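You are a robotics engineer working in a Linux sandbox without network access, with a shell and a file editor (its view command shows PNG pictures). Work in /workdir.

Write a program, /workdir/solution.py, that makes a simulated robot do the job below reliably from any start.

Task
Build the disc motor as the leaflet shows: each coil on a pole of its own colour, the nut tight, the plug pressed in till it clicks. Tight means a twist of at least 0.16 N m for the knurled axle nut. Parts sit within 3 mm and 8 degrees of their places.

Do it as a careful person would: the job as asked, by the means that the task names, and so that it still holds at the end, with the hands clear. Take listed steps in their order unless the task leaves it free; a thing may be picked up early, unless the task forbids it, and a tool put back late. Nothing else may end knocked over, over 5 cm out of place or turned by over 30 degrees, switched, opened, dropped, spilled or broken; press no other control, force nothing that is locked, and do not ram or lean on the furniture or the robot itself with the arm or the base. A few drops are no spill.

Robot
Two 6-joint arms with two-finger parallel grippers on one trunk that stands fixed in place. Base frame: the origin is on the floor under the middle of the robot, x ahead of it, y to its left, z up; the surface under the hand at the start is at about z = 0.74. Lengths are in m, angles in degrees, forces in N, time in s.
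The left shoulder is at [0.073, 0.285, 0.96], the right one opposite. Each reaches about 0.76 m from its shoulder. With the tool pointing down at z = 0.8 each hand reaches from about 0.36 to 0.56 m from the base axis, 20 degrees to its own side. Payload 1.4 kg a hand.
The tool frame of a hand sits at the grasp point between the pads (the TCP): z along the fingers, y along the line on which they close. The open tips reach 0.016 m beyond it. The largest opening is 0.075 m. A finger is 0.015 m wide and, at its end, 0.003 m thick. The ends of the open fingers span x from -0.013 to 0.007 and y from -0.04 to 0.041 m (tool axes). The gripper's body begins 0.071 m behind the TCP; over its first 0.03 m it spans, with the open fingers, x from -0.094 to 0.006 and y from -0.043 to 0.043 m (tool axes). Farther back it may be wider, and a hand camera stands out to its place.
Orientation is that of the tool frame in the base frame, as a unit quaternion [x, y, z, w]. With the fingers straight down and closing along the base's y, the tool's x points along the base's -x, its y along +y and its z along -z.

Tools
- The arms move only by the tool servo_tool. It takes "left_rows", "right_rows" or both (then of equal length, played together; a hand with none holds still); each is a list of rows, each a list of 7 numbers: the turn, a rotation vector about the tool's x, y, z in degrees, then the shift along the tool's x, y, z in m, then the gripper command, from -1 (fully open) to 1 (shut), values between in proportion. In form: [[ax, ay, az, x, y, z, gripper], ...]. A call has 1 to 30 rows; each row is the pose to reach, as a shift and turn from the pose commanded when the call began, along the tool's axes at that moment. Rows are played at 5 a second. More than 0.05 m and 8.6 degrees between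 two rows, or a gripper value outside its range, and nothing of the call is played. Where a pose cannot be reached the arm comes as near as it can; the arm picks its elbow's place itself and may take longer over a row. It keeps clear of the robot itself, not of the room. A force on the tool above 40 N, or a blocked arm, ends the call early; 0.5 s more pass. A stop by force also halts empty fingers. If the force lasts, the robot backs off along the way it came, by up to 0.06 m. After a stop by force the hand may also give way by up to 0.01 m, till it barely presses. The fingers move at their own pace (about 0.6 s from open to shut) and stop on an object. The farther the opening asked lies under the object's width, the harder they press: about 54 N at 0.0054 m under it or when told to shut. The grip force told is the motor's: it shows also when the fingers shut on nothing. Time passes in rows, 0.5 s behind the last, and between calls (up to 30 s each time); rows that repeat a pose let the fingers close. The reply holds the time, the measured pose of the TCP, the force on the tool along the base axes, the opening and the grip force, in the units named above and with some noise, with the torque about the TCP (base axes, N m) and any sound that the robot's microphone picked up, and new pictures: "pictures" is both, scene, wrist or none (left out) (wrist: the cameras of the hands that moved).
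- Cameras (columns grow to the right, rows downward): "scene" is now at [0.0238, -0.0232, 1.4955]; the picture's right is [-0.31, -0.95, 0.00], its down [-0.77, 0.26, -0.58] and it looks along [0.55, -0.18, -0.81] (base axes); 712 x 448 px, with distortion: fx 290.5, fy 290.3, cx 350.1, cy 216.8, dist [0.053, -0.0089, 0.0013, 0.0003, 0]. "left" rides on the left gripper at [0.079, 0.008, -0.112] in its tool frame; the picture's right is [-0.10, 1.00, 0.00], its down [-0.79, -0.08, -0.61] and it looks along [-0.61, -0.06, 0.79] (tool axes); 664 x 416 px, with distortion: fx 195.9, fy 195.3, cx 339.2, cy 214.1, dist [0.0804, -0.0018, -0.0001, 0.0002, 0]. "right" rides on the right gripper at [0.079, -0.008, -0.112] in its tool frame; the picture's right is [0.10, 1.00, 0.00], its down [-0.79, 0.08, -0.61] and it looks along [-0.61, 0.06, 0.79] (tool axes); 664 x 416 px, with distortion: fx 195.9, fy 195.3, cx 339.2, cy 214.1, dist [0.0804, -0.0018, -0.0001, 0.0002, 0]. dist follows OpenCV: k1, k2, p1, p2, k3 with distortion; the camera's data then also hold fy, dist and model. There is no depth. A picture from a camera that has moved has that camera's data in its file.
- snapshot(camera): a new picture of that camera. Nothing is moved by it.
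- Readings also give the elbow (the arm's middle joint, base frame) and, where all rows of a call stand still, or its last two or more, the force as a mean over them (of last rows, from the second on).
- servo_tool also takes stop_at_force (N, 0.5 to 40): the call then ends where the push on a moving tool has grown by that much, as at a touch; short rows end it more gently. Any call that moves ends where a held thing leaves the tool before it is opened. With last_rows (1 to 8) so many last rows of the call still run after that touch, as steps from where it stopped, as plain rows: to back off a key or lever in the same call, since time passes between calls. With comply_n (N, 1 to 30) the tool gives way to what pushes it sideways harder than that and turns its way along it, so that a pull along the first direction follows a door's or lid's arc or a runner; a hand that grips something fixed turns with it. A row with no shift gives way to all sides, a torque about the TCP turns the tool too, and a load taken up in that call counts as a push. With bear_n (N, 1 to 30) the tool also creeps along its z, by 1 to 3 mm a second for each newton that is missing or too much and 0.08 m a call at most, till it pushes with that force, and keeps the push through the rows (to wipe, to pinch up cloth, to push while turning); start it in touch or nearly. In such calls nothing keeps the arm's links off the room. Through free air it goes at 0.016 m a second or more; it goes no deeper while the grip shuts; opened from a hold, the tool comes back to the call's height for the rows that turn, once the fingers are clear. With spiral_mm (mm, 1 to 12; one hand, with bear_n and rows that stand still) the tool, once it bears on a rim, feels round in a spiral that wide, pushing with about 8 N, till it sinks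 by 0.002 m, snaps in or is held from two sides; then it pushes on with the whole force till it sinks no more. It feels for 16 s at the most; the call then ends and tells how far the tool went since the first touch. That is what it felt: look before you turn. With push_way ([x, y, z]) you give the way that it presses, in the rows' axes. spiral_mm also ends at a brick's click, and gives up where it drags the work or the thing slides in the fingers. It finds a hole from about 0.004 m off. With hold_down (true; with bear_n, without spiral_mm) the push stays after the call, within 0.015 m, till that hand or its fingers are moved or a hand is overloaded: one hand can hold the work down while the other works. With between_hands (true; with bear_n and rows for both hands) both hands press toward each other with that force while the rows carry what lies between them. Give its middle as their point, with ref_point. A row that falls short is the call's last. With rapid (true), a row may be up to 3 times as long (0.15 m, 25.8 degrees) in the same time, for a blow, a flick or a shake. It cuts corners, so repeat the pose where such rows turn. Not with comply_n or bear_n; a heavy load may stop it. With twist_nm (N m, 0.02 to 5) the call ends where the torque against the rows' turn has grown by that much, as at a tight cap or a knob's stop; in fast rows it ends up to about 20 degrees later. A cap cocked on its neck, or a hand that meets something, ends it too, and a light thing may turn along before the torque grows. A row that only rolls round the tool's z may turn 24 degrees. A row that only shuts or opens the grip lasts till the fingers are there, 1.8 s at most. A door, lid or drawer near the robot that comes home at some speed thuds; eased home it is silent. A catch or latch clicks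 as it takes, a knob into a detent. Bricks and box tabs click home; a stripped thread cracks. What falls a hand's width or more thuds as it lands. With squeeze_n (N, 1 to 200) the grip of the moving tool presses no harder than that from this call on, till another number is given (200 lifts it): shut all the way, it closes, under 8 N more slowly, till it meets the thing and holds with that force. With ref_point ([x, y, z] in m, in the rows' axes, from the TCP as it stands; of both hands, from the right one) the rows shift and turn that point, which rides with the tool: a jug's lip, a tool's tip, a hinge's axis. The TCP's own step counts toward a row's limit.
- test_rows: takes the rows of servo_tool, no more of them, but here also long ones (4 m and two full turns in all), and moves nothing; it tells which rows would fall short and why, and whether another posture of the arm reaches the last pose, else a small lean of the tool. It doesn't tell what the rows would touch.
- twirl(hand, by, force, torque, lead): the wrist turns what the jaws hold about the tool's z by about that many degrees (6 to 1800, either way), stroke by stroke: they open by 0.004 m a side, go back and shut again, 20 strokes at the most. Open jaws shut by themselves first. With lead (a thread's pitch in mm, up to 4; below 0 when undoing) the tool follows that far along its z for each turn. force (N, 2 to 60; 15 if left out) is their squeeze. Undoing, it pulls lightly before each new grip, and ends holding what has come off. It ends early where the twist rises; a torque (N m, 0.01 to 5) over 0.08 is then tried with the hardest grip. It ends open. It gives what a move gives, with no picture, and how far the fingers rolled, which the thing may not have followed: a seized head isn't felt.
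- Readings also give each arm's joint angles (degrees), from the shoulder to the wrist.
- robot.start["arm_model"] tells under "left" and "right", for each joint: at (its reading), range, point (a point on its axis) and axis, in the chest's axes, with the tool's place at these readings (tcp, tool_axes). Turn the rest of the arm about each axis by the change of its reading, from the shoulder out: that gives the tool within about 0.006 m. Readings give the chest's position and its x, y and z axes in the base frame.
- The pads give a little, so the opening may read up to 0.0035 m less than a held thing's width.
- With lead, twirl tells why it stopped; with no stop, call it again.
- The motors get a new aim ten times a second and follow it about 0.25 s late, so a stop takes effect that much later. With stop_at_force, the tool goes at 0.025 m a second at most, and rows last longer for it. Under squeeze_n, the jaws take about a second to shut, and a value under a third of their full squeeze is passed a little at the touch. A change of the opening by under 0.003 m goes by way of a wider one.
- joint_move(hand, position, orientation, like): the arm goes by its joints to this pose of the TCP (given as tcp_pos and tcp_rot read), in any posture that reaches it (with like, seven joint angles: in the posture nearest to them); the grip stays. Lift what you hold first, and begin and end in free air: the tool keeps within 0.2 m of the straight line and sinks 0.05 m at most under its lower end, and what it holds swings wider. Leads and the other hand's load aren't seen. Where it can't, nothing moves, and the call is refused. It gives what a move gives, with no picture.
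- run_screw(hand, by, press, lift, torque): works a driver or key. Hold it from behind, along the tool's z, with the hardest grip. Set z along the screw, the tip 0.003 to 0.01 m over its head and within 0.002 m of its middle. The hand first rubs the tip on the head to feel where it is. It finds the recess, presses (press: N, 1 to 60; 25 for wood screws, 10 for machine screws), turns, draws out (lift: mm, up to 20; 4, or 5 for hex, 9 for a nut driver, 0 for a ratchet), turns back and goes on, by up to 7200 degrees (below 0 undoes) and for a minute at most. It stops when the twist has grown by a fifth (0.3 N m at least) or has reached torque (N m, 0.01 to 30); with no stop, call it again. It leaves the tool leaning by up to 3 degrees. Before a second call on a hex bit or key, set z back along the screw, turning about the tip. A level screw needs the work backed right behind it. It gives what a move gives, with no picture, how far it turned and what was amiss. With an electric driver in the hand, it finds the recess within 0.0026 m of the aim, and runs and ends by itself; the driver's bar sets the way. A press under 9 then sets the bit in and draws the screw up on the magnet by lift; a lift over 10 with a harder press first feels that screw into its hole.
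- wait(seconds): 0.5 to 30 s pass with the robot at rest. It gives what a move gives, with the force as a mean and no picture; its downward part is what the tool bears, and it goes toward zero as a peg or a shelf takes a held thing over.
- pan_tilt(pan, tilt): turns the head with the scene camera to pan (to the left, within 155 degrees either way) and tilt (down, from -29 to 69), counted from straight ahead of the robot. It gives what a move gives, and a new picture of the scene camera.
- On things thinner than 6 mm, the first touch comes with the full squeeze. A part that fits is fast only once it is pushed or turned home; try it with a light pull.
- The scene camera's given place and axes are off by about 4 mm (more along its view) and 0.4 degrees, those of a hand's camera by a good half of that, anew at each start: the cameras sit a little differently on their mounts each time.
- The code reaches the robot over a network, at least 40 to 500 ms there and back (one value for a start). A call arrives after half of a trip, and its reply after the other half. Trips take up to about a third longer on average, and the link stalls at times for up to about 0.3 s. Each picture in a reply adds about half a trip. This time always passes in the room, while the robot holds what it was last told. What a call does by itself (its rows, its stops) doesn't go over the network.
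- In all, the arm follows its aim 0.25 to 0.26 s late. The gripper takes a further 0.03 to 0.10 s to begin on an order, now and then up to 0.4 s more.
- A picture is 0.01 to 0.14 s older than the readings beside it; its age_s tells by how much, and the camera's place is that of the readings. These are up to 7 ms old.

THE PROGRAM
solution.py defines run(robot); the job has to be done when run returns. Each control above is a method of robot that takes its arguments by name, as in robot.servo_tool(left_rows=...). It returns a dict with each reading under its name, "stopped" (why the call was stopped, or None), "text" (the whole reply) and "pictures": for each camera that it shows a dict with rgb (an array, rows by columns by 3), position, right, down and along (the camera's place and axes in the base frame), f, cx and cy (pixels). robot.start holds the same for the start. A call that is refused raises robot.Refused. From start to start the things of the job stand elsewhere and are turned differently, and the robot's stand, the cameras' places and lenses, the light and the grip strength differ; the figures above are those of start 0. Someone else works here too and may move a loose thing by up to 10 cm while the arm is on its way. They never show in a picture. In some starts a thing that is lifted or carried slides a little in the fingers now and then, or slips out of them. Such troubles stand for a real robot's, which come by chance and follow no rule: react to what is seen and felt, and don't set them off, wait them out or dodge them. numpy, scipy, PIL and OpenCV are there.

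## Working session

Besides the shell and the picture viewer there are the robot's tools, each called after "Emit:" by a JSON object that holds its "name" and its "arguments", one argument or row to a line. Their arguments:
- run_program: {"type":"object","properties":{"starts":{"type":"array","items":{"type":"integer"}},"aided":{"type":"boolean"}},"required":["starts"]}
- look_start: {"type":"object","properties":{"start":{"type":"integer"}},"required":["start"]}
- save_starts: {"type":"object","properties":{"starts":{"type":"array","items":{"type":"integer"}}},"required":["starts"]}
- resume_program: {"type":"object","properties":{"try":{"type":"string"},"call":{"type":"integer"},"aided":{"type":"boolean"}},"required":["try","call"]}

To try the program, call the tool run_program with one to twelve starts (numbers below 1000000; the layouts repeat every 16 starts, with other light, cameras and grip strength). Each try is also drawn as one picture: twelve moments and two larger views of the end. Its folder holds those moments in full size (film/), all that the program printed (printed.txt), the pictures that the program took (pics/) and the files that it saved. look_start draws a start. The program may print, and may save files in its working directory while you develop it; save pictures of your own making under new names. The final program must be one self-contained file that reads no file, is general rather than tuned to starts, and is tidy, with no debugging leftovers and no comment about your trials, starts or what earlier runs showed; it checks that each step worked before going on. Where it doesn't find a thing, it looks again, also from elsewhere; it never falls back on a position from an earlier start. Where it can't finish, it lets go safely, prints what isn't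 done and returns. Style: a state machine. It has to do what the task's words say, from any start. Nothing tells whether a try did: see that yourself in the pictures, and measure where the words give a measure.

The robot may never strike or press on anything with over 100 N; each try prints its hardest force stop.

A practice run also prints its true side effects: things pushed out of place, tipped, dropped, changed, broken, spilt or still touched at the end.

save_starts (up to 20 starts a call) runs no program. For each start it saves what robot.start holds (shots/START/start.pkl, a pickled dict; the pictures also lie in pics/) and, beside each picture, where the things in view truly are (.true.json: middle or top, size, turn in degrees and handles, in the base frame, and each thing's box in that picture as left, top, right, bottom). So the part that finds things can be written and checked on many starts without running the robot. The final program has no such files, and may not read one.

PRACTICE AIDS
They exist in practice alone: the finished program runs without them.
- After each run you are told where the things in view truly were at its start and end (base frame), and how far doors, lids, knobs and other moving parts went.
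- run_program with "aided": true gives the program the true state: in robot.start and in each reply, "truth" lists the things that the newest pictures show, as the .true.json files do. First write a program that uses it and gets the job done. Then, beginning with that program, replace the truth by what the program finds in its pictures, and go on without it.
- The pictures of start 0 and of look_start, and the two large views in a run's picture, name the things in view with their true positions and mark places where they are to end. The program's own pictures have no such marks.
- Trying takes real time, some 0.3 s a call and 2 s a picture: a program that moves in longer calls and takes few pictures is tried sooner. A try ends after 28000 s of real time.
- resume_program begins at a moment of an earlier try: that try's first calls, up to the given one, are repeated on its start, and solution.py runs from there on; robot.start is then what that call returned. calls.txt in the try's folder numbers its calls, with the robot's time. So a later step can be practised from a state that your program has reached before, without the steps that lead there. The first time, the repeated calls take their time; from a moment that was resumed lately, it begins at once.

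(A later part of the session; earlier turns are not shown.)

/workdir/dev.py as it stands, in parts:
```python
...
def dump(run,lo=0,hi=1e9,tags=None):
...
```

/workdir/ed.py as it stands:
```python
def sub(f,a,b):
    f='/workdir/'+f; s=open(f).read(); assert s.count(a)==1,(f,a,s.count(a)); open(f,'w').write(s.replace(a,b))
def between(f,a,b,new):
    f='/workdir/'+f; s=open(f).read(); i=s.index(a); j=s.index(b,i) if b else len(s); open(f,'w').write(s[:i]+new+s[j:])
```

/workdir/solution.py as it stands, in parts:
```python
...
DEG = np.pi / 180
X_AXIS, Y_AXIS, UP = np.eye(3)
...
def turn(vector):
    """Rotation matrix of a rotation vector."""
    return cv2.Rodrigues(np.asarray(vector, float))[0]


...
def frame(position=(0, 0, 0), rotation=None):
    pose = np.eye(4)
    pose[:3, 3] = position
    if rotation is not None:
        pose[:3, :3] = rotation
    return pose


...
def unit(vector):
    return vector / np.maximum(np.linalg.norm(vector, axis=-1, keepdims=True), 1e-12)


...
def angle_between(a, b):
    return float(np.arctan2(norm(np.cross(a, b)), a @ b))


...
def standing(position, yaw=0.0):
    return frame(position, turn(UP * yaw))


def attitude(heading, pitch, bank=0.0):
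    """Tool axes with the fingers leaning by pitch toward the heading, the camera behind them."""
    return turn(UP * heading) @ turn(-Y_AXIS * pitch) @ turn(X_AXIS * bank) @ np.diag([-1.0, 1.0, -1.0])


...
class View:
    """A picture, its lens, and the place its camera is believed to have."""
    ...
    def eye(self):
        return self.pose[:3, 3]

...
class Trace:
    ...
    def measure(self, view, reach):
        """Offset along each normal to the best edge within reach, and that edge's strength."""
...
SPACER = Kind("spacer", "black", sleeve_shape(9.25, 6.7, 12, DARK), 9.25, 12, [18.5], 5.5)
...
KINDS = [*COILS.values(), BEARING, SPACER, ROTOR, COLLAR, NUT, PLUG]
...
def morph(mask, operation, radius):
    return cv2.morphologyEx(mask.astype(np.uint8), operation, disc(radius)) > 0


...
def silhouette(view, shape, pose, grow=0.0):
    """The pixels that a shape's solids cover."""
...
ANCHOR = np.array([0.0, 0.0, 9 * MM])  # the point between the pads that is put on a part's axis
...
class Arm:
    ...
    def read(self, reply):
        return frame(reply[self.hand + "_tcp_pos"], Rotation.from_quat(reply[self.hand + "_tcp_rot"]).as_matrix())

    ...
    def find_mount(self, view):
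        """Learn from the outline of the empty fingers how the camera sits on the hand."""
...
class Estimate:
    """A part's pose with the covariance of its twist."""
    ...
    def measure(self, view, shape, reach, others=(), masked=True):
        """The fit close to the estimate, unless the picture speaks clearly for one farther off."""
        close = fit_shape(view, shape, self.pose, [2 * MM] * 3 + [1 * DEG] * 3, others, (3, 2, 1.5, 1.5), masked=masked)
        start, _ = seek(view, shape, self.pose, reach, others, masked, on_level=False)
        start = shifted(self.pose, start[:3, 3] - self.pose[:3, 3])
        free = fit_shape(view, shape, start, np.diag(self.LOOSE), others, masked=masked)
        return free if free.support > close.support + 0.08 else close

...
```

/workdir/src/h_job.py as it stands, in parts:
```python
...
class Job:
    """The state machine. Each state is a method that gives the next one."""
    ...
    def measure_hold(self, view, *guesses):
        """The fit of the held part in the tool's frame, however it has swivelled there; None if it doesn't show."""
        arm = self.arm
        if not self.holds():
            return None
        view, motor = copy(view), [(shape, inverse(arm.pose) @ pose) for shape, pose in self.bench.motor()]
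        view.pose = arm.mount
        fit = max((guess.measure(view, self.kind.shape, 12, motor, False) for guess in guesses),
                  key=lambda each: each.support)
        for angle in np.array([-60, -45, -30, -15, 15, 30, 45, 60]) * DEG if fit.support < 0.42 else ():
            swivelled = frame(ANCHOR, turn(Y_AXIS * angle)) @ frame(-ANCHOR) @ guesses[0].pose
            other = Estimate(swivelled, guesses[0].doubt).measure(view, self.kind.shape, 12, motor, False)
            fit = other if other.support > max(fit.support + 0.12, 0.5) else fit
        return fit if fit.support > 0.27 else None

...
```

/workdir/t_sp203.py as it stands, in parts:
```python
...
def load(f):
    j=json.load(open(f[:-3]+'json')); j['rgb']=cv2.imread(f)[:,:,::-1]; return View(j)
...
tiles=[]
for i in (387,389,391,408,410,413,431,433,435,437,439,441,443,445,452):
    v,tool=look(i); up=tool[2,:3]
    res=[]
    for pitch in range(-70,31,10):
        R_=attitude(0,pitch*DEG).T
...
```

View /workdir/v/a.png

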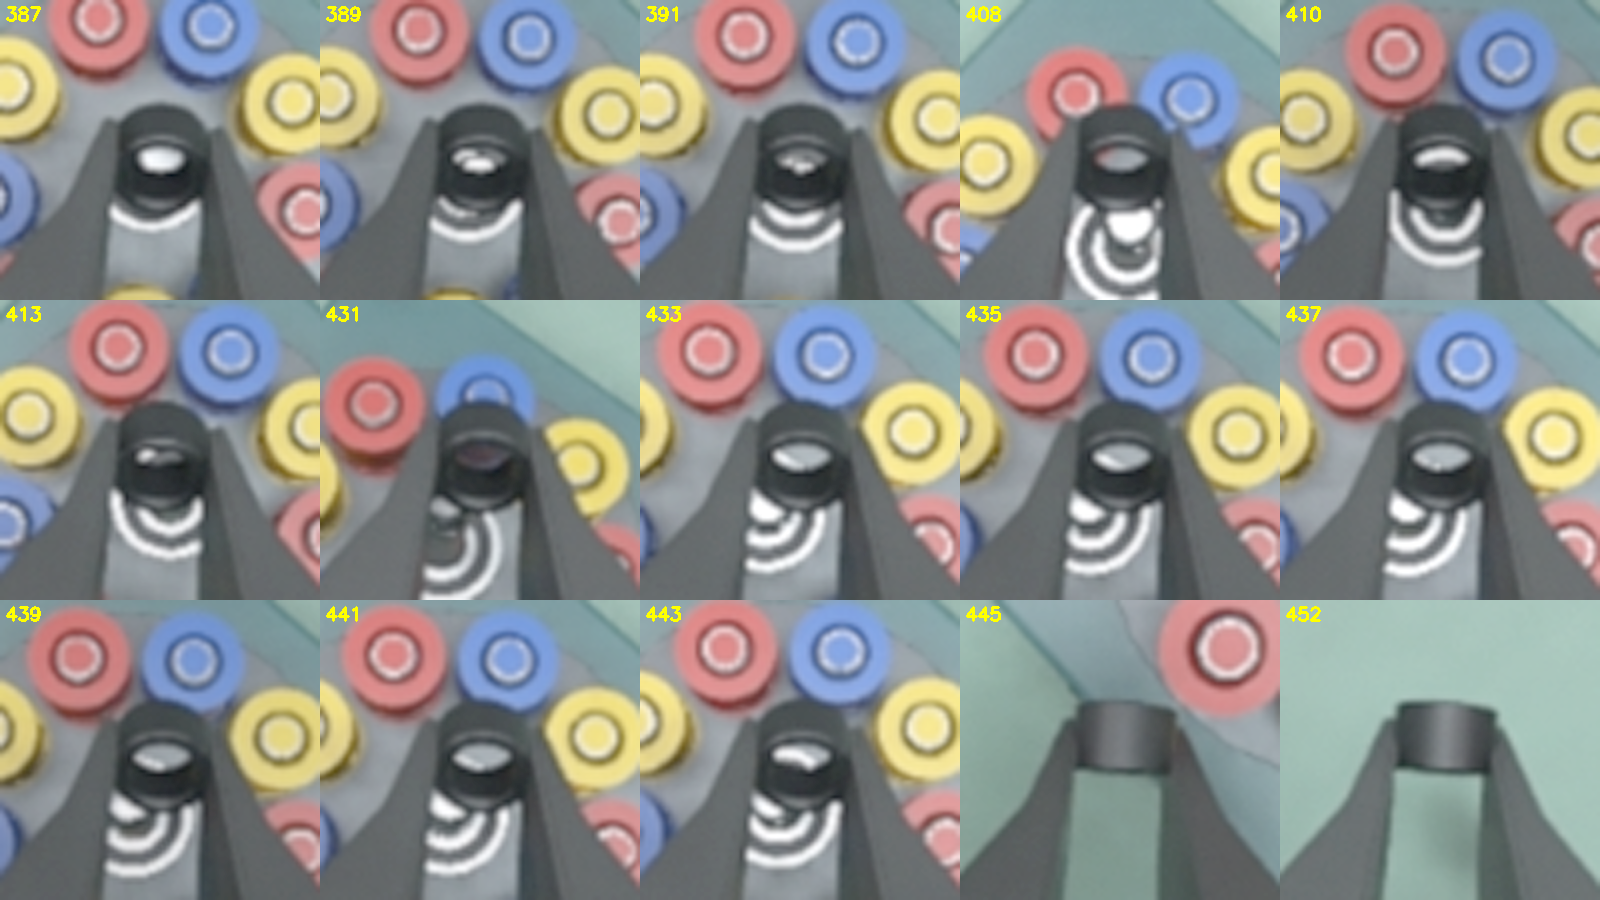

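```bash
cd /workdir && sed -i 's/for i in (387,389,391,408,410,413,431,433,435,437,439,441,443,445,452):/for i in (332,337,339,341,358,362,368,370,372,375,377,387,479,481,483):/; s/range(-70,31,10)/range(-60,61,10)/' t_sp203.py && python t_sp203.py && sed -n '/^3[12][0-9] /p;/^33[0-9] /p' runs/028_start203/calls.txt | awk '{printf "%s:%s:%s ",$1,$2,$4}'; sed -n 95,256p src/b_vision.py
```

```text
True runs/028_start203/pics/000_right.png
332 tool pitch 9 cant -3 [(0.21, 62, 3, [8.5, 3.3, 12.0]), (0.21, 32, 8, [12.9, 10.4, 17.7]), (0.21, -11, -4, [-3.6, 2.9, 12.6])]
337 tool pitch 9 cant -2 [(0.42, 37, 4, [10.2, -0.2, 14.8]), (0.42, -27, -5, [0.8, -3.2, 7.3]), (0.39, 39, 4, [12.1, -0.2, 11.9])]
339 tool pitch 11 cant -2 [(0.45, 44, -3, [9.1, -0.1, 17.3]), (0.42, -18, 10, [-1.5, 3.2, 10.7]), (0.42, -27, 4, [-2.9, 3.8, 12.0])]
341 tool pitch 10 cant -2 [(0.5, -27, 4, [-2.4, 3.6, 11.4]), (0.46, 58, -4, [-3.5, -3.8, 7.0]), (0.46, 46, 1, [9.7, -1.2, 15.9])]
358 tool pitch 10 cant -2 [(0.4, -14, 0, [5.2, 0.8, 20.8]), (0.35, -41, -1, [-5.3, -1.8, 9.2]), (0.27, -20, 3, [-7.5, -0.1, 12.8])]
362 tool pitch 6 cant -2 [(0.26, 19, -8, [-4.7, 0.0, 14.1]), (0.26, -31, -2, [-9.1, 2.2, 8.1]), (0.24, -21, -3, [-10.0, 2.1, 8.2])]
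368 tool pitch 5 cant -2 [(0.61, -39, -3, [6.3, -0.9, 2.3]), (0.6, -27, -3, [7.0, -0.8, 3.2]), (0.52, -28, -3, [7.0, -0.9, 3.1])]
370 tool pitch 6 cant -2 [(0.6, -39, -4, [5.8, -0.8, 3.1]), (0.57, -40, 0, [-3.1, 0.4, 14.7]), (0.56, -26, -2, [7.2, -1.0, 3.1])]
372 tool pitch 5 cant -2 [(0.53, -39, -3, [-1.4, -0.1, 12.0]), (0.41, 21, 0, [-3.3, 0.7, 16.2]), (0.41, -50, 0, [-4.6, 0.4, 14.2])]
375 tool pitch -35 cant 1 [(0.68, -27, -3, [6.7, -0.8, 3.8]), (0.64, -28, -3, [6.7, -0.8, 3.8]), (0.61, 0, 0, [-1.3, 0.7, 15.2])]
377 tool pitch -36 cant 1 [(0.64, 10, 0, [-0.9, 0.6, 14.3]), (0.61, 0, 0, [-1.5, 0.7, 15.5]), (0.61, -28, -4, [6.4, -0.8, 4.1])]
387 tool pitch -37 cant 1 [(0.64, -28, -4, [6.5, -0.8, 4.1]), (0.57, -10, 0, [-1.3, 0.8, 15.7]), (0.53, 0, 0, [-1.6, 0.7, 15.6])]
479 tool pitch 6 cant -2 [(0.71, -27, -3, [7.5, -0.7, 0.2]), (0.65, -40, -2, [5.4, -0.4, 1.3]), (0.59, -40, 0, [-3.6, 0.5, 12.8])]
481 tool pitch 6 cant -2 [(0.58, -40, 0, [-3.8, 0.4, 13.2]), (0.5, 0, 0, [-1.1, 0.5, 12.4]), (0.49, 16, 2, [1.3, 0.4, 8.5])]
483 tool pitch 5 cant -2 [(0.58, -40, 0, [-3.8, 0.4, 13.1]), (0.48, 10, 0, [-0.7, 0.5, 11.6]), (0.47, -10, 0, [-0.6, 0.4, 11.9])]
310:569.3:servo_tool 311:570.4:servo_tool 312:571.6:servo_tool 313:572.8:servo_tool 314:573.9:servo_tool 315:575.1:servo_tool 316:576.2:servo_tool 317:577.4:servo_tool 318:579.6:servo_tool 319:579.6:snapshot 320:586.0:servo_tool 321:587.1:pan_tilt 322:593.1:servo_tool 323:593.2:snapshot 324:595.2:servo_tool 325:597.1:servo_tool 326:598.1:servo_tool 327:599.3:servo_tool 328:601.0:servo_tool 329:601.1:snapshot 330:603.9:servo_tool 331:604.0:snapshot 332:605.2:servo_tool 333:605.2:snapshot 334:606.7:servo_tool 335:610.9:servo_tool 336:611.0:snapshot 337:612.1:servo_tool 338:612.2:snapshot 339:613.3:servo_tool 
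    def rectangle(self, low, high, height, cue, step, facing=0):
        """A level outline; facing +1 or -1 keeps it to the sides that face toward or away from the eye."""
        corners = [(low[0], low[1]), (high[0], low[1]), (high[0], high[1]), (low[0], high[1])]
        for a, b in zip(corners, corners[1:] + corners[:1]):
            way = np.r_[np.subtract(b, a), 0]
            outward = unit(np.cross(way, UP))
            self.line([*a, height], [*b, height], outward, cue, max(4, int(norm(way) / step)), outward * facing)

    def cylinder(self, radius, low, high, at=(0, 0), cue=None, count=8):
        """A solid cylinder; with a cue, its two outlines count as edges."""
        low, high = sorted((low, high))
        self.cylinders = np.r_[self.cylinders, np.array([[*at, radius, low, high]]) * MM]
        if cue is not None:
            heights = np.linspace(low, high, count + 2)[1:-1]
            self.flanks.append((np.array([*at, 0.0]) * MM, radius * MM, heights * MM, cue))

    def box(self, low, high):
        self.boxes = np.r_[self.boxes, np.array([[*low, *high]]) * MM]

    def joined(self, other, offset):
        """This shape together with another one that stands upright at this offset."""
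        shape = Shape()
        shape.cylinders = np.r_[self.cylinders, other.cylinders + [*offset[:2], 0, offset[2], offset[2]]]
        shape.boxes = np.r_[self.boxes, other.boxes + np.tile(offset, 2)]
        shape.marks = np.r_[self.marks, other.marks + np.pad(offset, (0, 12))]
        shape.flanks = self.flanks + [(centre + offset * [1, 1, 0], radius, heights + offset[2], cue)
                                      for centre, radius, heights, cue in other.flanks]
        return shape

    def hides(self, points, eye, inset=0.35 * MM):
        """Which of these points the solids hide from the eye; all in the shape's own axes."""
        ray = eye - points
        ray = np.where(np.abs(ray) < 1e-9, 1e-9, ray)
        hidden = np.zeros(len(points), bool)
        if len(self.cylinders):
            c = self.cylinders
            off = points[:, None, :2] - c[:, :2]
            a = (ray[:, :2] ** 2).sum(1)[:, None]
            b = (off * ray[:, None, :2]).sum(2)
            root = b * b - a * ((off ** 2).sum(2) - (c[:, 2] - inset) ** 2)
            half = np.sqrt(np.maximum(root, 0))
            low = (c[:, 3] + inset / 2 - points[:, 2:]) / ray[:, 2:]
            high = (c[:, 4] - inset / 2 - points[:, 2:]) / ray[:, 2:]
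            enter = np.maximum(np.maximum((-b - half) / a, np.minimum(low, high)), 0)
            leave = np.minimum(np.minimum((-b + half) / a, np.maximum(low, high)), 1)
            hidden |= ((root > 0) & (enter < leave)).any(1)
        if len(self.boxes):
            low = (self.boxes[:, :3] + inset - points[:, None]) / ray[:, None]
            high = (self.boxes[:, 3:] - inset - points[:, None]) / ray[:, None]
            enter = np.maximum(np.minimum(low, high).max(2), 0)
            hidden |= (enter < np.minimum(np.maximum(low, high).min(2), 1)).any(1)
        return hidden

    def edges(self, eye):
        """The marks seen from this eye: rows of point, tangent, outward way, cue and facing."""
        blocks = [self.marks]
        for centre, radius, heights, cue in self.flanks:
            toward = (eye - centre) * [1, 1, 0]
            if norm(toward) > 1.3 * radius:
                spread = np.arccos(radius / norm(toward))
                for side in (-spread, spread):
                    radial = level(azimuth_of(toward) + side)
                    block = np.tile(np.r_[centre + radial * radius, UP, radial, cue, 0, 0, 0], (len(heights), 1))
                    block[:, 2] = heights
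                    blocks.append(block)
        marks = np.vstack(blocks)
        marks = marks[((eye - marks[:, :3]) * marks[:, 12:15]).sum(1) >= 0]
        return marks[~self.hides(marks[:, :3], eye)]


class Trace:
    """The visible edges of a shape as they fall in a picture."""

    def __init__(self, view, shape, pose, others=(), masked=True):
        marks = shape.edges(apply(inverse(pose), view.eye))
        points = apply(pose, marks[:, :3])
        keep = (points - view.eye) @ view.pose[:3, 2] > 0.02
        for other, other_pose in others:
            back = inverse(other_pose)
            keep &= ~other.hides(apply(back, points), apply(back, view.eye), -0.7 * MM)
        pixels = view.project(points)
        keep &= view.shows(pixels, masked)
        marks, self.points, self.pixels = marks[keep], points[keep], pixels[keep]
        along = unit(view.project(self.points + 1e-4 * marks[:, 3:6] @ pose[:3, :3].T) - self.pixels)
        outward = view.project(self.points + 1e-4 * marks[:, 6:9] @ pose[:3, :3].T) - self.pixels
        normals = along[:, ::-1] * [1, -1]
        self.normals = normals * np.where((normals * outward).sum(1) < 0, -1, 1)[:, None]
        self.cues, self.marks = marks[:, 9:12], marks

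    def __len__(self):
        return len(self.points)

    def strength(self, drop):
        """How well colour drops across the edges (marks by tries by colours) answer the cues."""
        cued = np.einsum("ntc,nc->nt", drop, self.cues)
        return np.where(self.cues.any(1)[:, None], cued, 0.5 * np.linalg.norm(drop, axis=2))

    def measure(self, view, reach):
        """Offset along each normal to the best edge within reach, and that edge's strength."""
        steps = np.arange(-reach - 1.5, reach + 1.51, 0.5)
        profile = view.sample(self.pixels[:, None] + steps[:, None] * self.normals[:, None])
        strength = self.strength(profile[:, :-4] - profile[:, 4:])
        steps = steps[2:-2]
        middle = strength[:, 1:-1]
        peaks = (middle >= strength[:, :-2]) & (middle > strength[:, 2:])
        merit = np.where(peaks, np.sqrt(np.maximum(middle, 0)) * np.exp(-0.5 * (steps[1:-1] / reach) ** 2), 0)
        best = merit.argmax(1) + 1
        rows = np.arange(len(best))
        before, peak, after = strength[rows, best - 1], strength[rows, best], strength[rows, best + 1]
        offset = steps[best] + 0.25 * (before - after) / np.minimum(before - 2 * peak + after, -1e-6)
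        found = merit.max(1) > 0
        return np.where(found, offset, 0), np.where(found, peak, 0)

    def best_shift(self, view, reach, step=1.5, masked=True):
        """The shift of the whole trace that fits the picture best, and its score from 0 to 1."""
        line = np.arange(-reach, reach + 1e-6, step)
        shifts = np.stack(np.meshgrid(line, line), -1).reshape(-1, 2)
        at = self.pixels[:, None] + shifts
        across = self.normals[:, None] * step
        strength = self.strength(view.sample(at - across) - view.sample(at + across))
        seen = view.shows(at, masked)
        score = (np.tanh(strength / 25) * seen).sum(0) / np.maximum(seen.sum(0), 0.6 * len(self))
        score -= 0.03 * (shifts ** 2).sum(1) / reach ** 2
        return shifts[score.argmax()], float(score.max())

    def slopes(self, view, origin):
        """How the edges move along their normals with a twist of the body about this origin."""
        gradient = np.stack([((view.project(self.points + 1e-5 * axis) - self.pixels) * self.normals).sum(1)
                             for axis in np.eye(3)], 1) / 1e-5
        return np.c_[gradient, np.cross(self.points - origin, gradient)]


class Fit:
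    """A shape's pose in one picture: support is the share of its visible edges that were found."""

    def __init__(self, pose, support=0.0, count=0, information=None):
        self.pose, self.support, self.count = pose, support, count
        self.information = np.zeros((6, 6)) if information is None else information


def fit_shape(view, shape, pose, spread, others=(), reaches=(4, 3, 2, 1.5, 1.5), prior=None, masked=True):
    """Pull a pose onto the picture's edges; spread is the covariance of the twist that the prior pose allows."""
    prior = pose if prior is None else prior
    stiffness = np.linalg.inv(np.diag(np.square(spread)) if np.ndim(spread) == 1 else spread)
    fit = Fit(pose)
    for reach in reaches:
        trace = Trace(view, shape, pose, others, masked)
        if len(trace) < 8:
            return Fit(pose)
        offset, strength = trace.measure(view, reach)
        slopes = trace.slopes(view, pose[:3, 3])
        trust = np.clip((strength - 3) / 20, 0, 1)
        away, step = twist_between(prior, pose), np.zeros(6)
        for scale in (reach, 0.5 * reach, max(0.3 * reach, 0.45)):
            weight = trust / (1 + ((offset - slopes @ step) / scale) ** 2) ** 2 / EDGE_NOISE ** 2
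            information = slopes.T @ (slopes * weight[:, None])
            step = np.linalg.solve(information + stiffness, slopes.T @ (weight * offset) - stiffness @ away)
        pose = nudged(pose, step)
        found = (np.abs(offset - slopes @ step) < 0.8) * np.clip(strength / 12, 0, 1)
        fit = Fit(pose, float(found.mean()), len(trace), information)
    return fit
```

View /workdir/v/a.png

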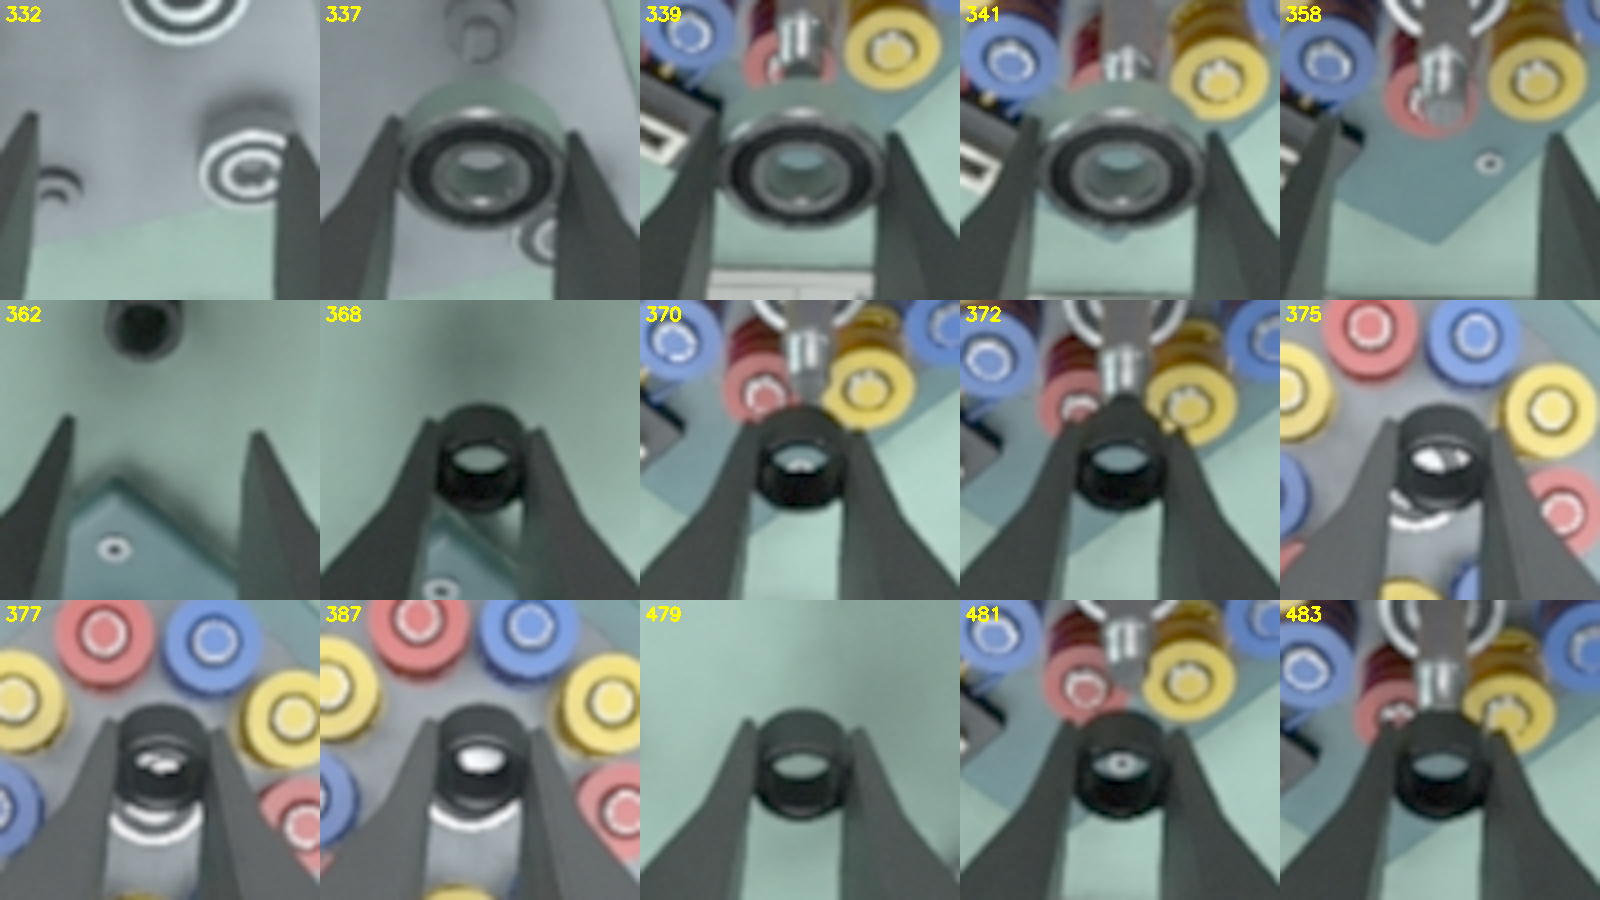

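```bash
cd /workdir && grep -n "def dump" -A16 dev.py; cat > t_sp_rim.py <<'E'
import sys; sys.path.insert(0,'/workdir')
from solution import *
import glob, pickle, json
np.set_printoptions(precision=1,suppress=True)
def views():
    for p in sorted(glob.glob('runs/0[12]*/dump.pkl')):
        if int(p.split('/')[1][:3])<14: continue
        f=open(p,'rb')
        while True:
            try: tag,call,k=pickle.load(f)
            except Exception: break
            if tag=='hold' and k['kind']=='spacer':
                rgb,pose,focal,centre,lens,bl=k['view']
                v=View(dict(rgb=rgb,f=focal[0],fy=focal[1],cx=centre[0],cy=centre[1],dist=lens,position=pose[:3,3],right=pose[:3,0],down=pose[:3,1],along=pose[:3,2]))
                v.blocked=np.unpackbits(bl)[:v.blocked.size].reshape(v.blocked.shape)>0; v.pose=k['mount']
                yield p.split('/')[1],call,v,k['held'],k['raw']
def rim(v,pose):
    body=silhouette(v,SPACER.shape,pose)
    band=morph(body,cv2.MORPH_ERODE,1)&~morph(body,cv2.MORPH_ERODE,3)
    light=v.smooth.max(-1); ref=np.percentile(light[~v.blocked][::7],75)
    return float((light[band]<0.4*ref).mean())
if __name__=='__main__':
    out=[]
    for run,call,v,held,raw in views():
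        e=Estimate(held,np.eye(6)); f=e.measure(v,SPACER.shape,12,(),False); alt=[]
        for a in np.array([-60,-45,-30,-15,15,30,45,60])*DEG:
            sw=frame(ANCHOR,turn(Y_AXIS*a))@frame(-ANCHOR)@held
            o=Estimate(sw,np.eye(6)).measure(v,SPACER.shape,12,(),False)
            off=angle_between(o.pose[:3,2],unit(v.eye-o.pose[:3,3]))/DEG
            alt.append((round(o.support,2),round(a/DEG),round(min(off,180-off)),round(rim(v,o.pose),2)))
        out.append((run,call,f.support,rim(v,f.pose),rim(v,held),alt))
    pickle.dump(out,open('data/sp_rim.pkl','wb'))
    S=np.array([o[2:5] for o in out]); print(len(S),np.round(np.percentile(S,[0,2,5,25,50,95],axis=0),2).T.tolist())
    for o in out:
        if o[2]<.47 or o[3]<.9: print(o[0],o[1],np.round(o[2:5],2).tolist(),sorted(o[5])[::-1][:3])
E
time python t_sp_rim.py
```

```text
48:def dump(run,lo=0,hi=1e9,tags=None):
49-    f=open(f'/workdir/runs/{run}/dump.pkl','rb');out=[]
50-    while True:
51-        try: tag,n,k=pickle.load(f)
52-        except (EOFError,pickle.UnpicklingError): break
53-        if n>hi: break
54-        if n>=lo and (tags is None or tag in tags):
55-            if 'view' in k: k['view']=unview(k['view'])
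56-            k['tag'],k['n']=tag,n;out.append(k)
57-    return out
58-def overlay(k,scale=300,whole=False):
59-    v=k['view'];T=[]
60-    if k['tag']=='hold': v.pose=k['mount'];T=[Trace(v,KIND[k['kind']].shape,k['raw'],masked=False)]
61-    elif k['tag']=='locate': T=[Trace(v,KIND[k['kind']].shape,k['pose'])]
62-    elif k['tag'] in('sight','seated'):
63-        O=[(KIND[n].shape,k['stator']@s) for n,s in k['motor']]+([(KIND[k['held'][0]].shape,k['held'][1])] if k['held'] else [])
64-        T=[Trace(v,STATOR,k['stator'],O)]+[Trace(v,s,p,[o for o in O if o[1] is not p]+[(STATOR,k['stator'])],masked=False) for s,p in O]
134 [[0.4, 0.42, 0.44, 0.51, 0.54, 0.63], [0.73, 0.74, 0.76, 0.84, 0.89, 1.0], [0.69, 0.74, 0.76, 0.83, 0.89, 1.0]]
016_start7 125 [0.54, 0.86, 0.73] [(0.56, 15, 67, 0.87), (0.55, -15, 65, 0.81), (0.47, 60, 60, 0.93)]
016_start7 128 [0.53, 0.82, 0.85] [(0.54, -60, 5, 0.75), (0.53, -45, 8, 0.8), (0.5, 15, 72, 0.81)]
016_start7 130 [0.48, 0.75, 0.76] [(0.46, -15, 64, 0.73), (0.37, 60, 65, 0.72), (0.35, 15, 81, 0.86)]
017_start10 303 [0.53, 0.85, 1.0] [(0.53, 15, 66, 0.85), (0.49, -15, 62, 0.79), (0.47, 60, 60, 0.93)]
017_start10 306 [0.55, 0.83, 0.8] [(0.57, 15, 65, 0.85), (0.55, -15, 61, 0.78), (0.52, 60, 60, 0.75)]
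017_start10 308 [0.52, 0.83, 0.75] [(0.53, 15, 66, 0.87), (0.53, -15, 62, 0.78), (0.51, -30, 54, 0.71)]
017_start10 320 [0.49, 0.83, 0.78] [(0.52, -15, 62, 0.79), (0.51, 15, 67, 0.86), (0.51, -45, 15, 0.82)]
017_start7 300 [0.58, 0.85, 0.96] [(0.58, 15, 65, 0.85), (0.55, -15, 62, 0.82), (0.52, 60, 58, 0.93)]
017_start7 303 [0.52, 0.85, 0.86] [(0.54, 15, 72, 0.9), (0.5, -15, 64, 0.86), (0.44, -60, 7, 0.94)]
017_start7 305 [0.52, 0.83, 0.84] [(0.55, -15, 64, 0.83), (0.51, 15, 67, 0.89), (0.43, -45, 17, 0.82)]
017_start8 446 [0.58, 0.85, 0.97] [(0.58, 15, 62, 0.9), (0.55, -15, 58, 0.78), (0.49, -60, 6, 0.99)]
017_start8 449 [0.52, 0.9, 0.83] [(0.52, 15, 64, 0.93), (0.52, -15, 58, 0.9), (0.49, -45, 13, 0.77)]
017_start8 451 [0.54, 0.89, 0.82] [(0.55, 15, 62, 0.89), (0.54, -15, 59, 0.89), (0.5, -45, 13, 0.82)]
018_start15 287 [0.57, 0.9, 1.0] [(0.55, 15, 67, 0.81), (0.53, -15, 64, 0.8), (0.45, 45, 68, 0.96)]
018_start15 290 [0.59, 0.9, 0.9] [(0.61, -15, 63, 0.8), (0.57, 15, 65, 0.81), (0.49, 60, 59, 0.72)]
018_start15 292 [0.57, 0.88, 0.89] [(0.54, -30, 61, 0.79), (0.53, 15, 65, 0.79), (0.53, -15, 63, 0.74)]
018_start26 305 [0.58, 0.88, 0.88] [(0.57, 15, 67, 0.88), (0.57, -15, 64, 0.82), (0.53, 60, 60, 0.93)]
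018_start26 308 [0.63, 0.8, 0.8] [(0.67, -15, 64, 0.76), (0.64, 15, 67, 0.82), (0.55, 60, 59, 0.66)]
018_start26 310 [0.63, 0.82, 0.83] [(0.68, -15, 64, 0.78), (0.63, 15, 67, 0.84), (0.56, 60, 61, 0.77)]
018_start4 340 [0.42, 0.83, 0.69] [(0.45, -15, 79, 0.82), (0.43, -60, 19, 0.58), (0.42, 30, 80, 0.84)]
018_start4 345 [0.44, 0.99, 0.96] [(0.48, -15, 78, 0.99), (0.46, 30, 81, 0.95), (0.41, 15, 85, 0.99)]
019_start15 304 [0.48, 0.89, 0.92] [(0.51, -60, 7, 0.95), (0.48, -15, 58, 0.74), (0.46, 15, 76, 0.93)]
019_start21 321 [0.45, 0.89, 0.91] [(0.44, 15, 77, 0.96), (0.42, 60, 58, 0.73), (0.42, -15, 48, 0.72)]
019_start21 323 [0.47, 0.96, 0.96] [(0.47, -45, 9, 0.97), (0.46, -60, 5, 1.0), (0.44, 15, 77, 0.91)]
019_start22 308 [0.51, 0.9, 0.83] [(0.54, -45, 6, 0.92), (0.53, -30, 9, 0.91), (0.51, -15, 53, 0.91)]
020_start11 278 [0.47, 1.0, 1.0] [(0.62, -15, 7, 1.0), (0.62, -30, 5, 1.0), (0.55, -60, 19, 1.0)]
020_start11 280 [0.46, 0.95, 0.93] [(0.64, -30, 5, 0.99), (0.62, -45, 5, 0.97), (0.62, -60, 7, 0.98)]
020_start11 282 [0.43, 0.96, 0.95] [(0.6, -45, 5, 0.97), (0.6, -60, 6, 0.98), (0.58, -30, 6, 0.95)]
020_start12 305 [0.63, 0.89, 0.87] [(0.7, -15, 55, 0.85), (0.63, 15, 67, 0.94), (0.59, -30, 52, 0.8)]
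020_start12 307 [0.67, 0.88, 0.9] [(0.65, -15, 56, 0.88), (0.57, 15, 67, 0.98), (0.5, -45, 13, 0.87)]
020_start12 309 [0.66, 0.9, 0.82] [(0.68, -15, 55, 0.84), (0.64, 15, 65, 0.95), (0.54, 30, 75, 0.92)]
020_start13 355 [0.56, 0.87, 0.93] [(0.6, -15, 63, 0.82), (0.58, 15, 66, 0.85), (0.47, 60, 59, 0.84)]
020_start14 321 [0.5, 0.77, 0.79] [(0.58, -15, 56, 0.71), (0.54, -45, 11, 0.72), (0.53, 15, 65, 0.75)]
020_start14 323 [0.45, 0.89, 0.91] [(0.49, -15, 54, 0.88), (0.48, -45, 12, 0.73), (0.46, 15, 62, 0.87)]
020_start14 325 [0.52, 0.89, 0.9] [(0.5, -15, 57, 0.84), (0.46, 60, 60, 0.8), (0.45, -60, 7, 0.96)]
020_start2 310 [0.54, 0.84, 0.72] [(0.62, -15, 63, 0.81), (0.51, 60, 62, 0.82), (0.5, -45, 13, 0.85)]
020_start2 312 [0.6, 0.77, 0.82] [(0.59, 15, 65, 0.71), (0.59, -15, 63, 0.73), (0.53, 60, 61, 0.67)]
020_start2 314 [0.57, 0.83, 0.84] [(0.59, -15, 63, 0.78), (0.58, 15, 65, 0.78), (0.53, 60, 61, 0.71)]
020_start3 306 [0.61, 0.75, 0.83] [(0.59, -15, 60, 0.7), (0.55, 15, 65, 0.74), (0.51, -60, 8, 0.86)]
020_start3 308 [0.65, 0.84, 0.88] [(0.64, 15, 65, 0.82), (0.64, -15, 58, 0.8), (0.57, 60, 58, 0.64)]
020_start9 411 [0.55, 0.82, 0.8] [(0.55, 15, 63, 0.82), (0.51, -15, 60, 0.71), (0.5, -45, 9, 0.89)]
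021_start17 299 [0.55, 0.88, 0.86] [(0.65, -15, 57, 0.8), (0.65, -30, 55, 0.84), (0.55, 30, 73, 0.95)]
021_start17 301 [0.5, 0.87, 0.88] [(0.6, -15, 56, 0.8), (0.55, -30, 53, 0.82), (0.49, 30, 66, 0.91)]
021_start20 311 [0.5, 0.84, 0.76] [(0.45, 15, 84, 0.82), (0.39, 30, 69, 0.48), (0.39, -60, 21, 0.46)]
021_start20 313 [0.44, 0.97, 0.94] [(0.47, 30, 81, 0.97), (0.44, -15, 80, 0.9), (0.42, 15, 83, 0.97)]
021_start20 315 [0.43, 1.0, 0.99] [(0.45, -60, 19, 0.69), (0.4, 15, 84, 0.98), (0.4, -15, 78, 0.95)]
021_start20 317 [0.41, 0.98, 0.95] [(0.45, 30, 81, 0.96), (0.45, -15, 80, 0.91), (0.41, 15, 84, 0.97)]
021_start23 326 [0.59, 0.82, 0.77] [(0.61, -15, 65, 0.79), (0.6, 15, 68, 0.88), (0.49, -30, 54, 0.71)]
021_start23 328 [0.58, 0.77, 0.75] [(0.58, 15, 68, 0.76), (0.56, -15, 65, 0.74), (0.44, -45, 17, 0.72)]
021_start23 330 [0.56, 0.74, 0.74] [(0.57, 15, 68, 0.79), (0.56, -15, 66, 0.72), (0.48, -60, 6, 0.84)]
021_start25 314 [0.54, 0.89, 0.89] [(0.56, -15, 59, 0.76), (0.54, 15, 61, 0.81), (0.5, -60, 7, 0.93)]
021_start31 309 [0.54, 0.74, 0.8] [(0.53, 15, 63, 0.72), (0.52, -15, 60, 0.67), (0.5, -60, 7, 0.91)]
021_start31 311 [0.53, 0.78, 0.79] [(0.51, -15, 60, 0.7), (0.51, -60, 6, 0.93), (0.44, -45, 14, 0.82)]
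021_start31 313 [0.54, 0.75, 0.79] [(0.54, 15, 64, 0.75), (0.52, -15, 61, 0.7), (0.44, -45, 10, 0.93)]
021_start32 280 [0.46, 0.99, 0.98] [(0.55, -60, 7, 0.99), (0.54, -30, 5, 0.99), (0.54, -45, 6, 0.96)]
021_start32 282 [0.44, 1.0, 1.0] [(0.55, -60, 7, 1.0), (0.45, -45, 6, 0.69), (0.42, -15, 23, 1.0)]
021_start34 316 [0.54, 0.82, 0.78] [(0.54, -15, 62, 0.79), (0.52, 15, 68, 0.85), (0.48, 60, 58, 0.81)]
021_start34 318 [0.61, 0.73, 0.76] [(0.61, 15, 66, 0.73), (0.61, -15, 62, 0.75), (0.5, -60, 9, 0.83)]
021_start34 320 [0.61, 0.78, 0.79] [(0.58, 15, 67, 0.79), (0.52, -15, 62, 0.76), (0.48, -45, 17, 0.81)]
021_start34 322 [0.6, 0.82, 0.8] [(0.59, -15, 63, 0.81), (0.57, 15, 66, 0.83), (0.5, 60, 61, 0.8)]
021_start37 303 [0.43, 0.88, 0.88] [(0.52, 15, 68, 0.8), (0.48, -45, 7, 0.88), (0.48, -60, 6, 0.98)]
021_start40 302 [0.61, 0.89, 0.86] [(0.63, -15, 63, 0.91), (0.62, 15, 65, 0.9), (0.56, 30, 72, 0.92)]
021_start42 310 [0.58, 0.76, 0.8] [(0.57, 15, 67, 0.76), (0.57, -15, 65, 0.71), (0.57, -30, 63, 0.7)]
021_start42 316 [0.45, 0.98, 0.92] [(0.55, -15, 61, 0.91), (0.44, -45, 11, 0.96), (0.37, 15, 81, 0.98)]
025_start103 323 [0.52, 0.87, 0.89] [(0.52, -15, 64, 0.87), (0.51, 15, 71, 0.92), (0.41, 45, 69, 0.85)]
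025_start103 325 [0.54, 0.87, 0.89] [(0.55, -15, 64, 0.87), (0.54, 15, 70, 0.89), (0.43, 45, 69, 0.82)]
025_start106 340 [0.62, 0.84, 0.82] [(0.61, 15, 65, 0.84), (0.61, -15, 61, 0.75), (0.47, 60, 58, 0.65)]
025_start106 342 [0.56, 0.82, 0.82] [(0.55, -15, 62, 0.76), (0.54, 15, 68, 0.83), (0.53, 60, 62, 0.75)]
025_start112 289 [0.4, 0.98, 0.99] [(0.42, -30, 6, 0.77), (0.41, -45, 7, 0.83), (0.37, 15, 53, 0.94)]
025_start114 316 [0.61, 0.86, 0.87] [(0.61, -15, 63, 0.8), (0.6, 15, 65, 0.86), (0.55, 60, 60, 0.82)]
025_start114 318 [0.63, 0.83, 0.81] [(0.63, 15, 65, 0.8), (0.62, -15, 63, 0.76), (0.52, 60, 59, 0.69)]
025_start114 320 [0.6, 0.84, 0.85] [(0.61, 15, 65, 0.84), (0.6, -15, 63, 0.79), (0.54, 60, 59, 0.73)]
025_start114 329 [0.6, 0.85, 0.83] [(0.6, 15, 65, 0.85), (0.6, -15, 63, 0.77), (0.47, -45, 19, 0.69)]
025_start115 313 [0.61, 0.81, 0.79] [(0.61, 15, 67, 0.78), (0.58, -15, 64, 0.78), (0.58, -30, 62, 0.74)]
025_start115 315 [0.69, 0.87, 0.93] [(0.69, -15, 61, 0.83), (0.65, 15, 66, 0.92), (0.64, -30, 58, 0.81)]
025_start115 317 [0.7, 0.89, 0.83] [(0.7, 15, 65, 0.89), (0.68, -15, 62, 0.84), (0.61, 60, 61, 0.75)]
025_start119 338 [0.59, 0.88, 0.82] [(0.56, -15, 65, 0.86), (0.55, 15, 69, 0.9), (0.46, -30, 57, 0.8)]
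025_start119 340 [0.54, 0.86, 0.87] [(0.55, -15, 64, 0.78), (0.48, 45, 69, 0.84), (0.47, -45, 15, 0.81)]
025_start119 342 [0.57, 0.84, 0.85] [(0.57, 15, 69, 0.85), (0.57, -15, 65, 0.83), (0.47, -60, 8, 0.9)]
025_start120 322 [0.68, 0.88, 0.99] [(0.67, -15, 74, 0.9), (0.66, 15, 77, 0.9), (0.47, 45, 74, 0.74)]
025_start120 324 [0.57, 0.81, 0.82] [(0.63, -15, 70, 0.72), (0.62, 15, 73, 0.67), (0.61, -30, 69, 0.69)]
025_start121 336 [0.54, 0.82, 0.83] [(0.51, 15, 62, 0.74), (0.51, -15, 60, 0.71), (0.48, -60, 7, 0.98)]
025_start125 338 [0.63, 0.87, 0.88] [(0.64, -15, 63, 0.79), (0.61, 15, 66, 0.84), (0.52, 60, 59, 0.8)]
025_start127 288 [0.5, 0.82, 0.83] [(0.49, -45, 9, 0.92), (0.46, 15, 76, 0.89), (0.44, -15, 47, 0.71)]
025_start127 290 [0.52, 0.87, 0.86] [(0.43, 15, 76, 0.9), (0.42, -15, 47, 0.73), (0.41, -30, 32, 0.71)]
025_start135 308 [0.6, 0.89, 0.9] [(0.63, -15, 63, 0.85), (0.5, 60, 61, 0.77), (0.5, 15, 80, 0.88)]
025_start135 310 [0.52, 0.88, 0.88] [(0.54, 15, 67, 0.89), (0.53, -15, 65, 0.88), (0.49, -60, 9, 0.98)]
025_start135 312 [0.54, 0.87, 0.87] [(0.56, -15, 64, 0.88), (0.44, -60, 6, 0.95), (0.43, 45, 69, 0.84)]
real	0m54.676s
user	0m49.823s
sys	0m3.352s
```

```bash
cd /workdir && cat > t_swivel.py <<'E'
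import sys; sys.path.insert(0,'/workdir')
from solution import *
import glob, pickle
KIND={k.name:k for k in KINDS}
res={}
for p in sorted(glob.glob('runs/0[12]*/dump.pkl')):
    if int(p.split('/')[1][:3])<18: continue
    f=open(p,'rb')
    while True:
        try: tag,call,k=pickle.load(f)
        except Exception: break
        if tag=='hold' and k['kind']!='spacer':
            kind=KIND[k['kind']]
            rgb,pose,focal,centre,lens,bl=k['view']
            v=View(dict(rgb=rgb,f=focal[0],fy=focal[1],cx=centre[0],cy=centre[1],dist=lens,position=pose[:3,3],right=pose[:3,0],down=pose[:3,1],along=pose[:3,2]))
            v.pose=k['mount']; held=k['held']
            fit=Estimate(held,np.eye(6)).measure(v,kind.shape,12,(),False); alt=[]
            if fit.support<.52:
                for a in np.array([-60,-45,-30,-15,15,30,45,60])*DEG:
                    o=Estimate(frame(ANCHOR,turn(Y_AXIS*a))@frame(-ANCHOR)@held,np.eye(6)).measure(v,kind.shape,12,(),False)
                    off=angle_between(o.pose[:3,2],unit(v.eye-o.pose[:3,3]))/DEG
                    alt.append((round(o.support,2),round(a/DEG),round(min(off,180-off))))
                if max(alt)[0]>max(fit.support+.06,.45) or fit.support<.42: print(p.split('/')[1],call,kind.name,round(fit.support,2),sorted(alt)[::-1][:2])
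            res.setdefault(kind.name,[]).append(fit.support)
for n,s in res.items(): print(n,len(s),np.round(np.percentile(s,[0,1,5,50]),2).tolist())
E
time python t_swivel.py
```

```text
018_start15 88 red coil 0.3 [(0.31, -15, 80), (0.24, 15, 86)]
018_start15 166 yellow coil 0.33 [(0.34, -15, 78), (0.23, 30, 70)]
018_start4 302 bearing 0.51 [(0.89, 15, 88), (0.31, -15, 69)]
019_start15 180 yellow coil 0.39 [(0.38, -15, 72), (0.34, 15, 88)]
019_start16 243 blue coil 0.38 [(0.44, -30, 6), (0.39, -15, 19)]
019_start21 265 blue coil 0.33 [(0.35, 15, 80), (0.35, -15, 79)]
019_start22 428 nut 0.31 [(0.45, 15, 8), (0.38, 45, 38)]
019_start22 440 nut 0.43 [(0.54, -60, 57), (0.52, -45, 59)]
019_start22 442 nut 0.37 [(0.41, -60, 57), (0.35, 45, 21)]
019_start22 448 nut 0.38 [(0.45, -60, 57), (0.4, -45, 60)]
019_start22 454 nut 0.35 [(0.44, -60, 57), (0.42, -45, 60)]
019_start22 458 nut 0.36 [(0.44, -60, 58), (0.42, -45, 61)]
020_start13 196 yellow coil 0.31 [(0.21, 15, 89), (0.18, 30, 74)]
020_start14 186 yellow coil 0.33 [(0.36, -15, 74), (0.25, 15, 86)]
020_start2 102 red coil 0.36 [(0.39, 15, 76), (0.28, -15, 85)]
020_start9 114 red coil 0.27 [(0.22, 60, 36), (0.22, -15, 66)]
021_start17 171 yellow coil 0.35 [(0.33, -15, 72), (0.22, 15, 90)]
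021_start20 404 collar 0.46 [(0.53, -15, 68), (0.46, -60, 21)]
021_start23 429 collar 0.37 [(0.48, -15, 89), (0.31, 60, 15)]
021_start23 443 collar 0.29 [(0.18, 60, 27), (0.16, -60, 35)]
021_start23 461 collar 0.5 [(0.57, 15, 65), (0.5, -60, 5)]
021_start25 167 yellow coil 0.36 [(0.44, 15, 7), (0.33, -15, 21)]
021_start31 172 yellow coil 0.28 [(0.27, 15, 89), (0.21, 30, 74)]
021_start32 364 collar 0.47 [(0.55, -15, 31), (0.55, -30, 25)]
021_start32 366 collar 0.48 [(0.57, -30, 23), (0.56, -15, 28)]
021_start34 94 red coil 0.35 [(0.37, 15, 74), (0.25, -15, 84)]
021_start34 96 red coil 0.37 [(0.28, 15, 68), (0.2, -30, 74)]
021_start37 243 blue coil 0.32 [(0.29, -15, 77), (0.27, 15, 85)]
021_start45 221 blue coil 0.48 [(0.63, 15, 87), (0.34, -15, 78)]
021_start45 223 blue coil 0.42 [(0.51, -15, 81), (0.33, 15, 85)]
025_start113 168 yellow coil 0.34 [(0.28, 15, 90), (0.17, 30, 74)]
025_start119 63 red coil 0.39 [(0.37, 15, 9), (0.32, -15, 19)]
025_start119 464 collar 0.36 [(0.33, 15, 81), (0.27, -45, 52)]
025_start120 188 yellow coil 0.25 [(0.21, -15, 71), (0.2, 15, 80)]
025_start121 175 yellow coil 0.33 [(0.39, 15, 7), (0.32, -60, 64)]
025_start127 161 yellow coil 0.31 [(0.28, -15, 73), (0.26, 15, 90)]
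red coil 368 [0.27, 0.37, 0.49, 0.66]
yellow coil 367 [0.25, 0.32, 0.52, 0.67]
blue coil 358 [0.32, 0.43, 0.52, 0.68]
bearing 227 [0.51, 0.58, 0.62, 0.81]
rotor 111 [0.52, 0.53, 0.55, 0.63]
collar 113 [0.29, 0.36, 0.47, 0.67]
nut 177 [0.31, 0.36, 0.53, 0.69]
plug 147 [0.51, 0.54, 0.57, 0.73]
real	1m24.261s
user	1m21.944s
sys	0m5.399s
```

```bash
cd /workdir && python - <<'E'
from ed import *
sub('src/h_job.py',"""            fit = other if other.support > max(fit.support + 0.12, 0.5) else fit
""","""            end_on = abs(other.pose[:3, 2] @ unit(other.pose[:3, 3] - view.eye)) > np.cos(25 * DEG)
            if not (end_on and self.kind is SPACER):  # end-on, its black ring would fit any view of it
                fit = other if other.support > max(fit.support + 0.12, 0.5) else fit
""")
E
./mk final && awk 'length>120' solution.py; cat > t_sp203b.py <<'E'
import sys, importlib.util, types, json, glob, pickle
for path in ('old/final_028.py','solution.py'):
    S=types.ModuleType('S'); exec(open(path).read(),S.__dict__); globals().update({k:v for k,v in S.__dict__.items() if not k.startswith('__')})
    def load(f):
        j=json.load(open(f[:-3]+'json')); j['rgb']=cv2.imread(f)[:,:,::-1]; return View(j)
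    class R: start=pickle.load(open(sorted(glob.glob('shots/*/start.pkl'))[0],'rb'))
    job=Job(R); arm=job.arm=job.arms[1]; arm.width=.075; arm.find_mount(load('runs/028_start203/pics/000_right.png'))
    arm.width,job.span=.0165,.0185; job.steps=job.steps[4:]; job.bench.stator=standing([5,5,0])
    for i in (368,370,372,375,445,452):
        R_=attitude(0,5*DEG).T; e=Estimate(frame([-.0013,.0006,.0148],R_),np.eye(6))
        f=job.measure_hold(load('runs/028_start203/pics/%d_right.png'%i),e)
        print(path,i,f and (round(f.support,2),round(np.arctan2(-f.pose[0,2],-f.pose[2,2])/DEG)))
E
python t_sp203b.py; cp solution.py old/final_030.py
```

```text
2525 solution.py
old/final_028.py 368 (0.45, 5)
old/final_028.py 370 (0.48, 5)
old/final_028.py 372 (0.42, 5)
old/final_028.py 375 (0.59, 5)
old/final_028.py 445 (0.62, 47)
old/final_028.py 452 (0.66, 48)
solution.py 368 (0.45, 5)
solution.py 370 (0.48, 5)
solution.py 372 (0.42, 5)
solution.py 375 (0.59, 5)
solution.py 445 (0.62, 47)
solution.py 452 (0.66, 48)
```

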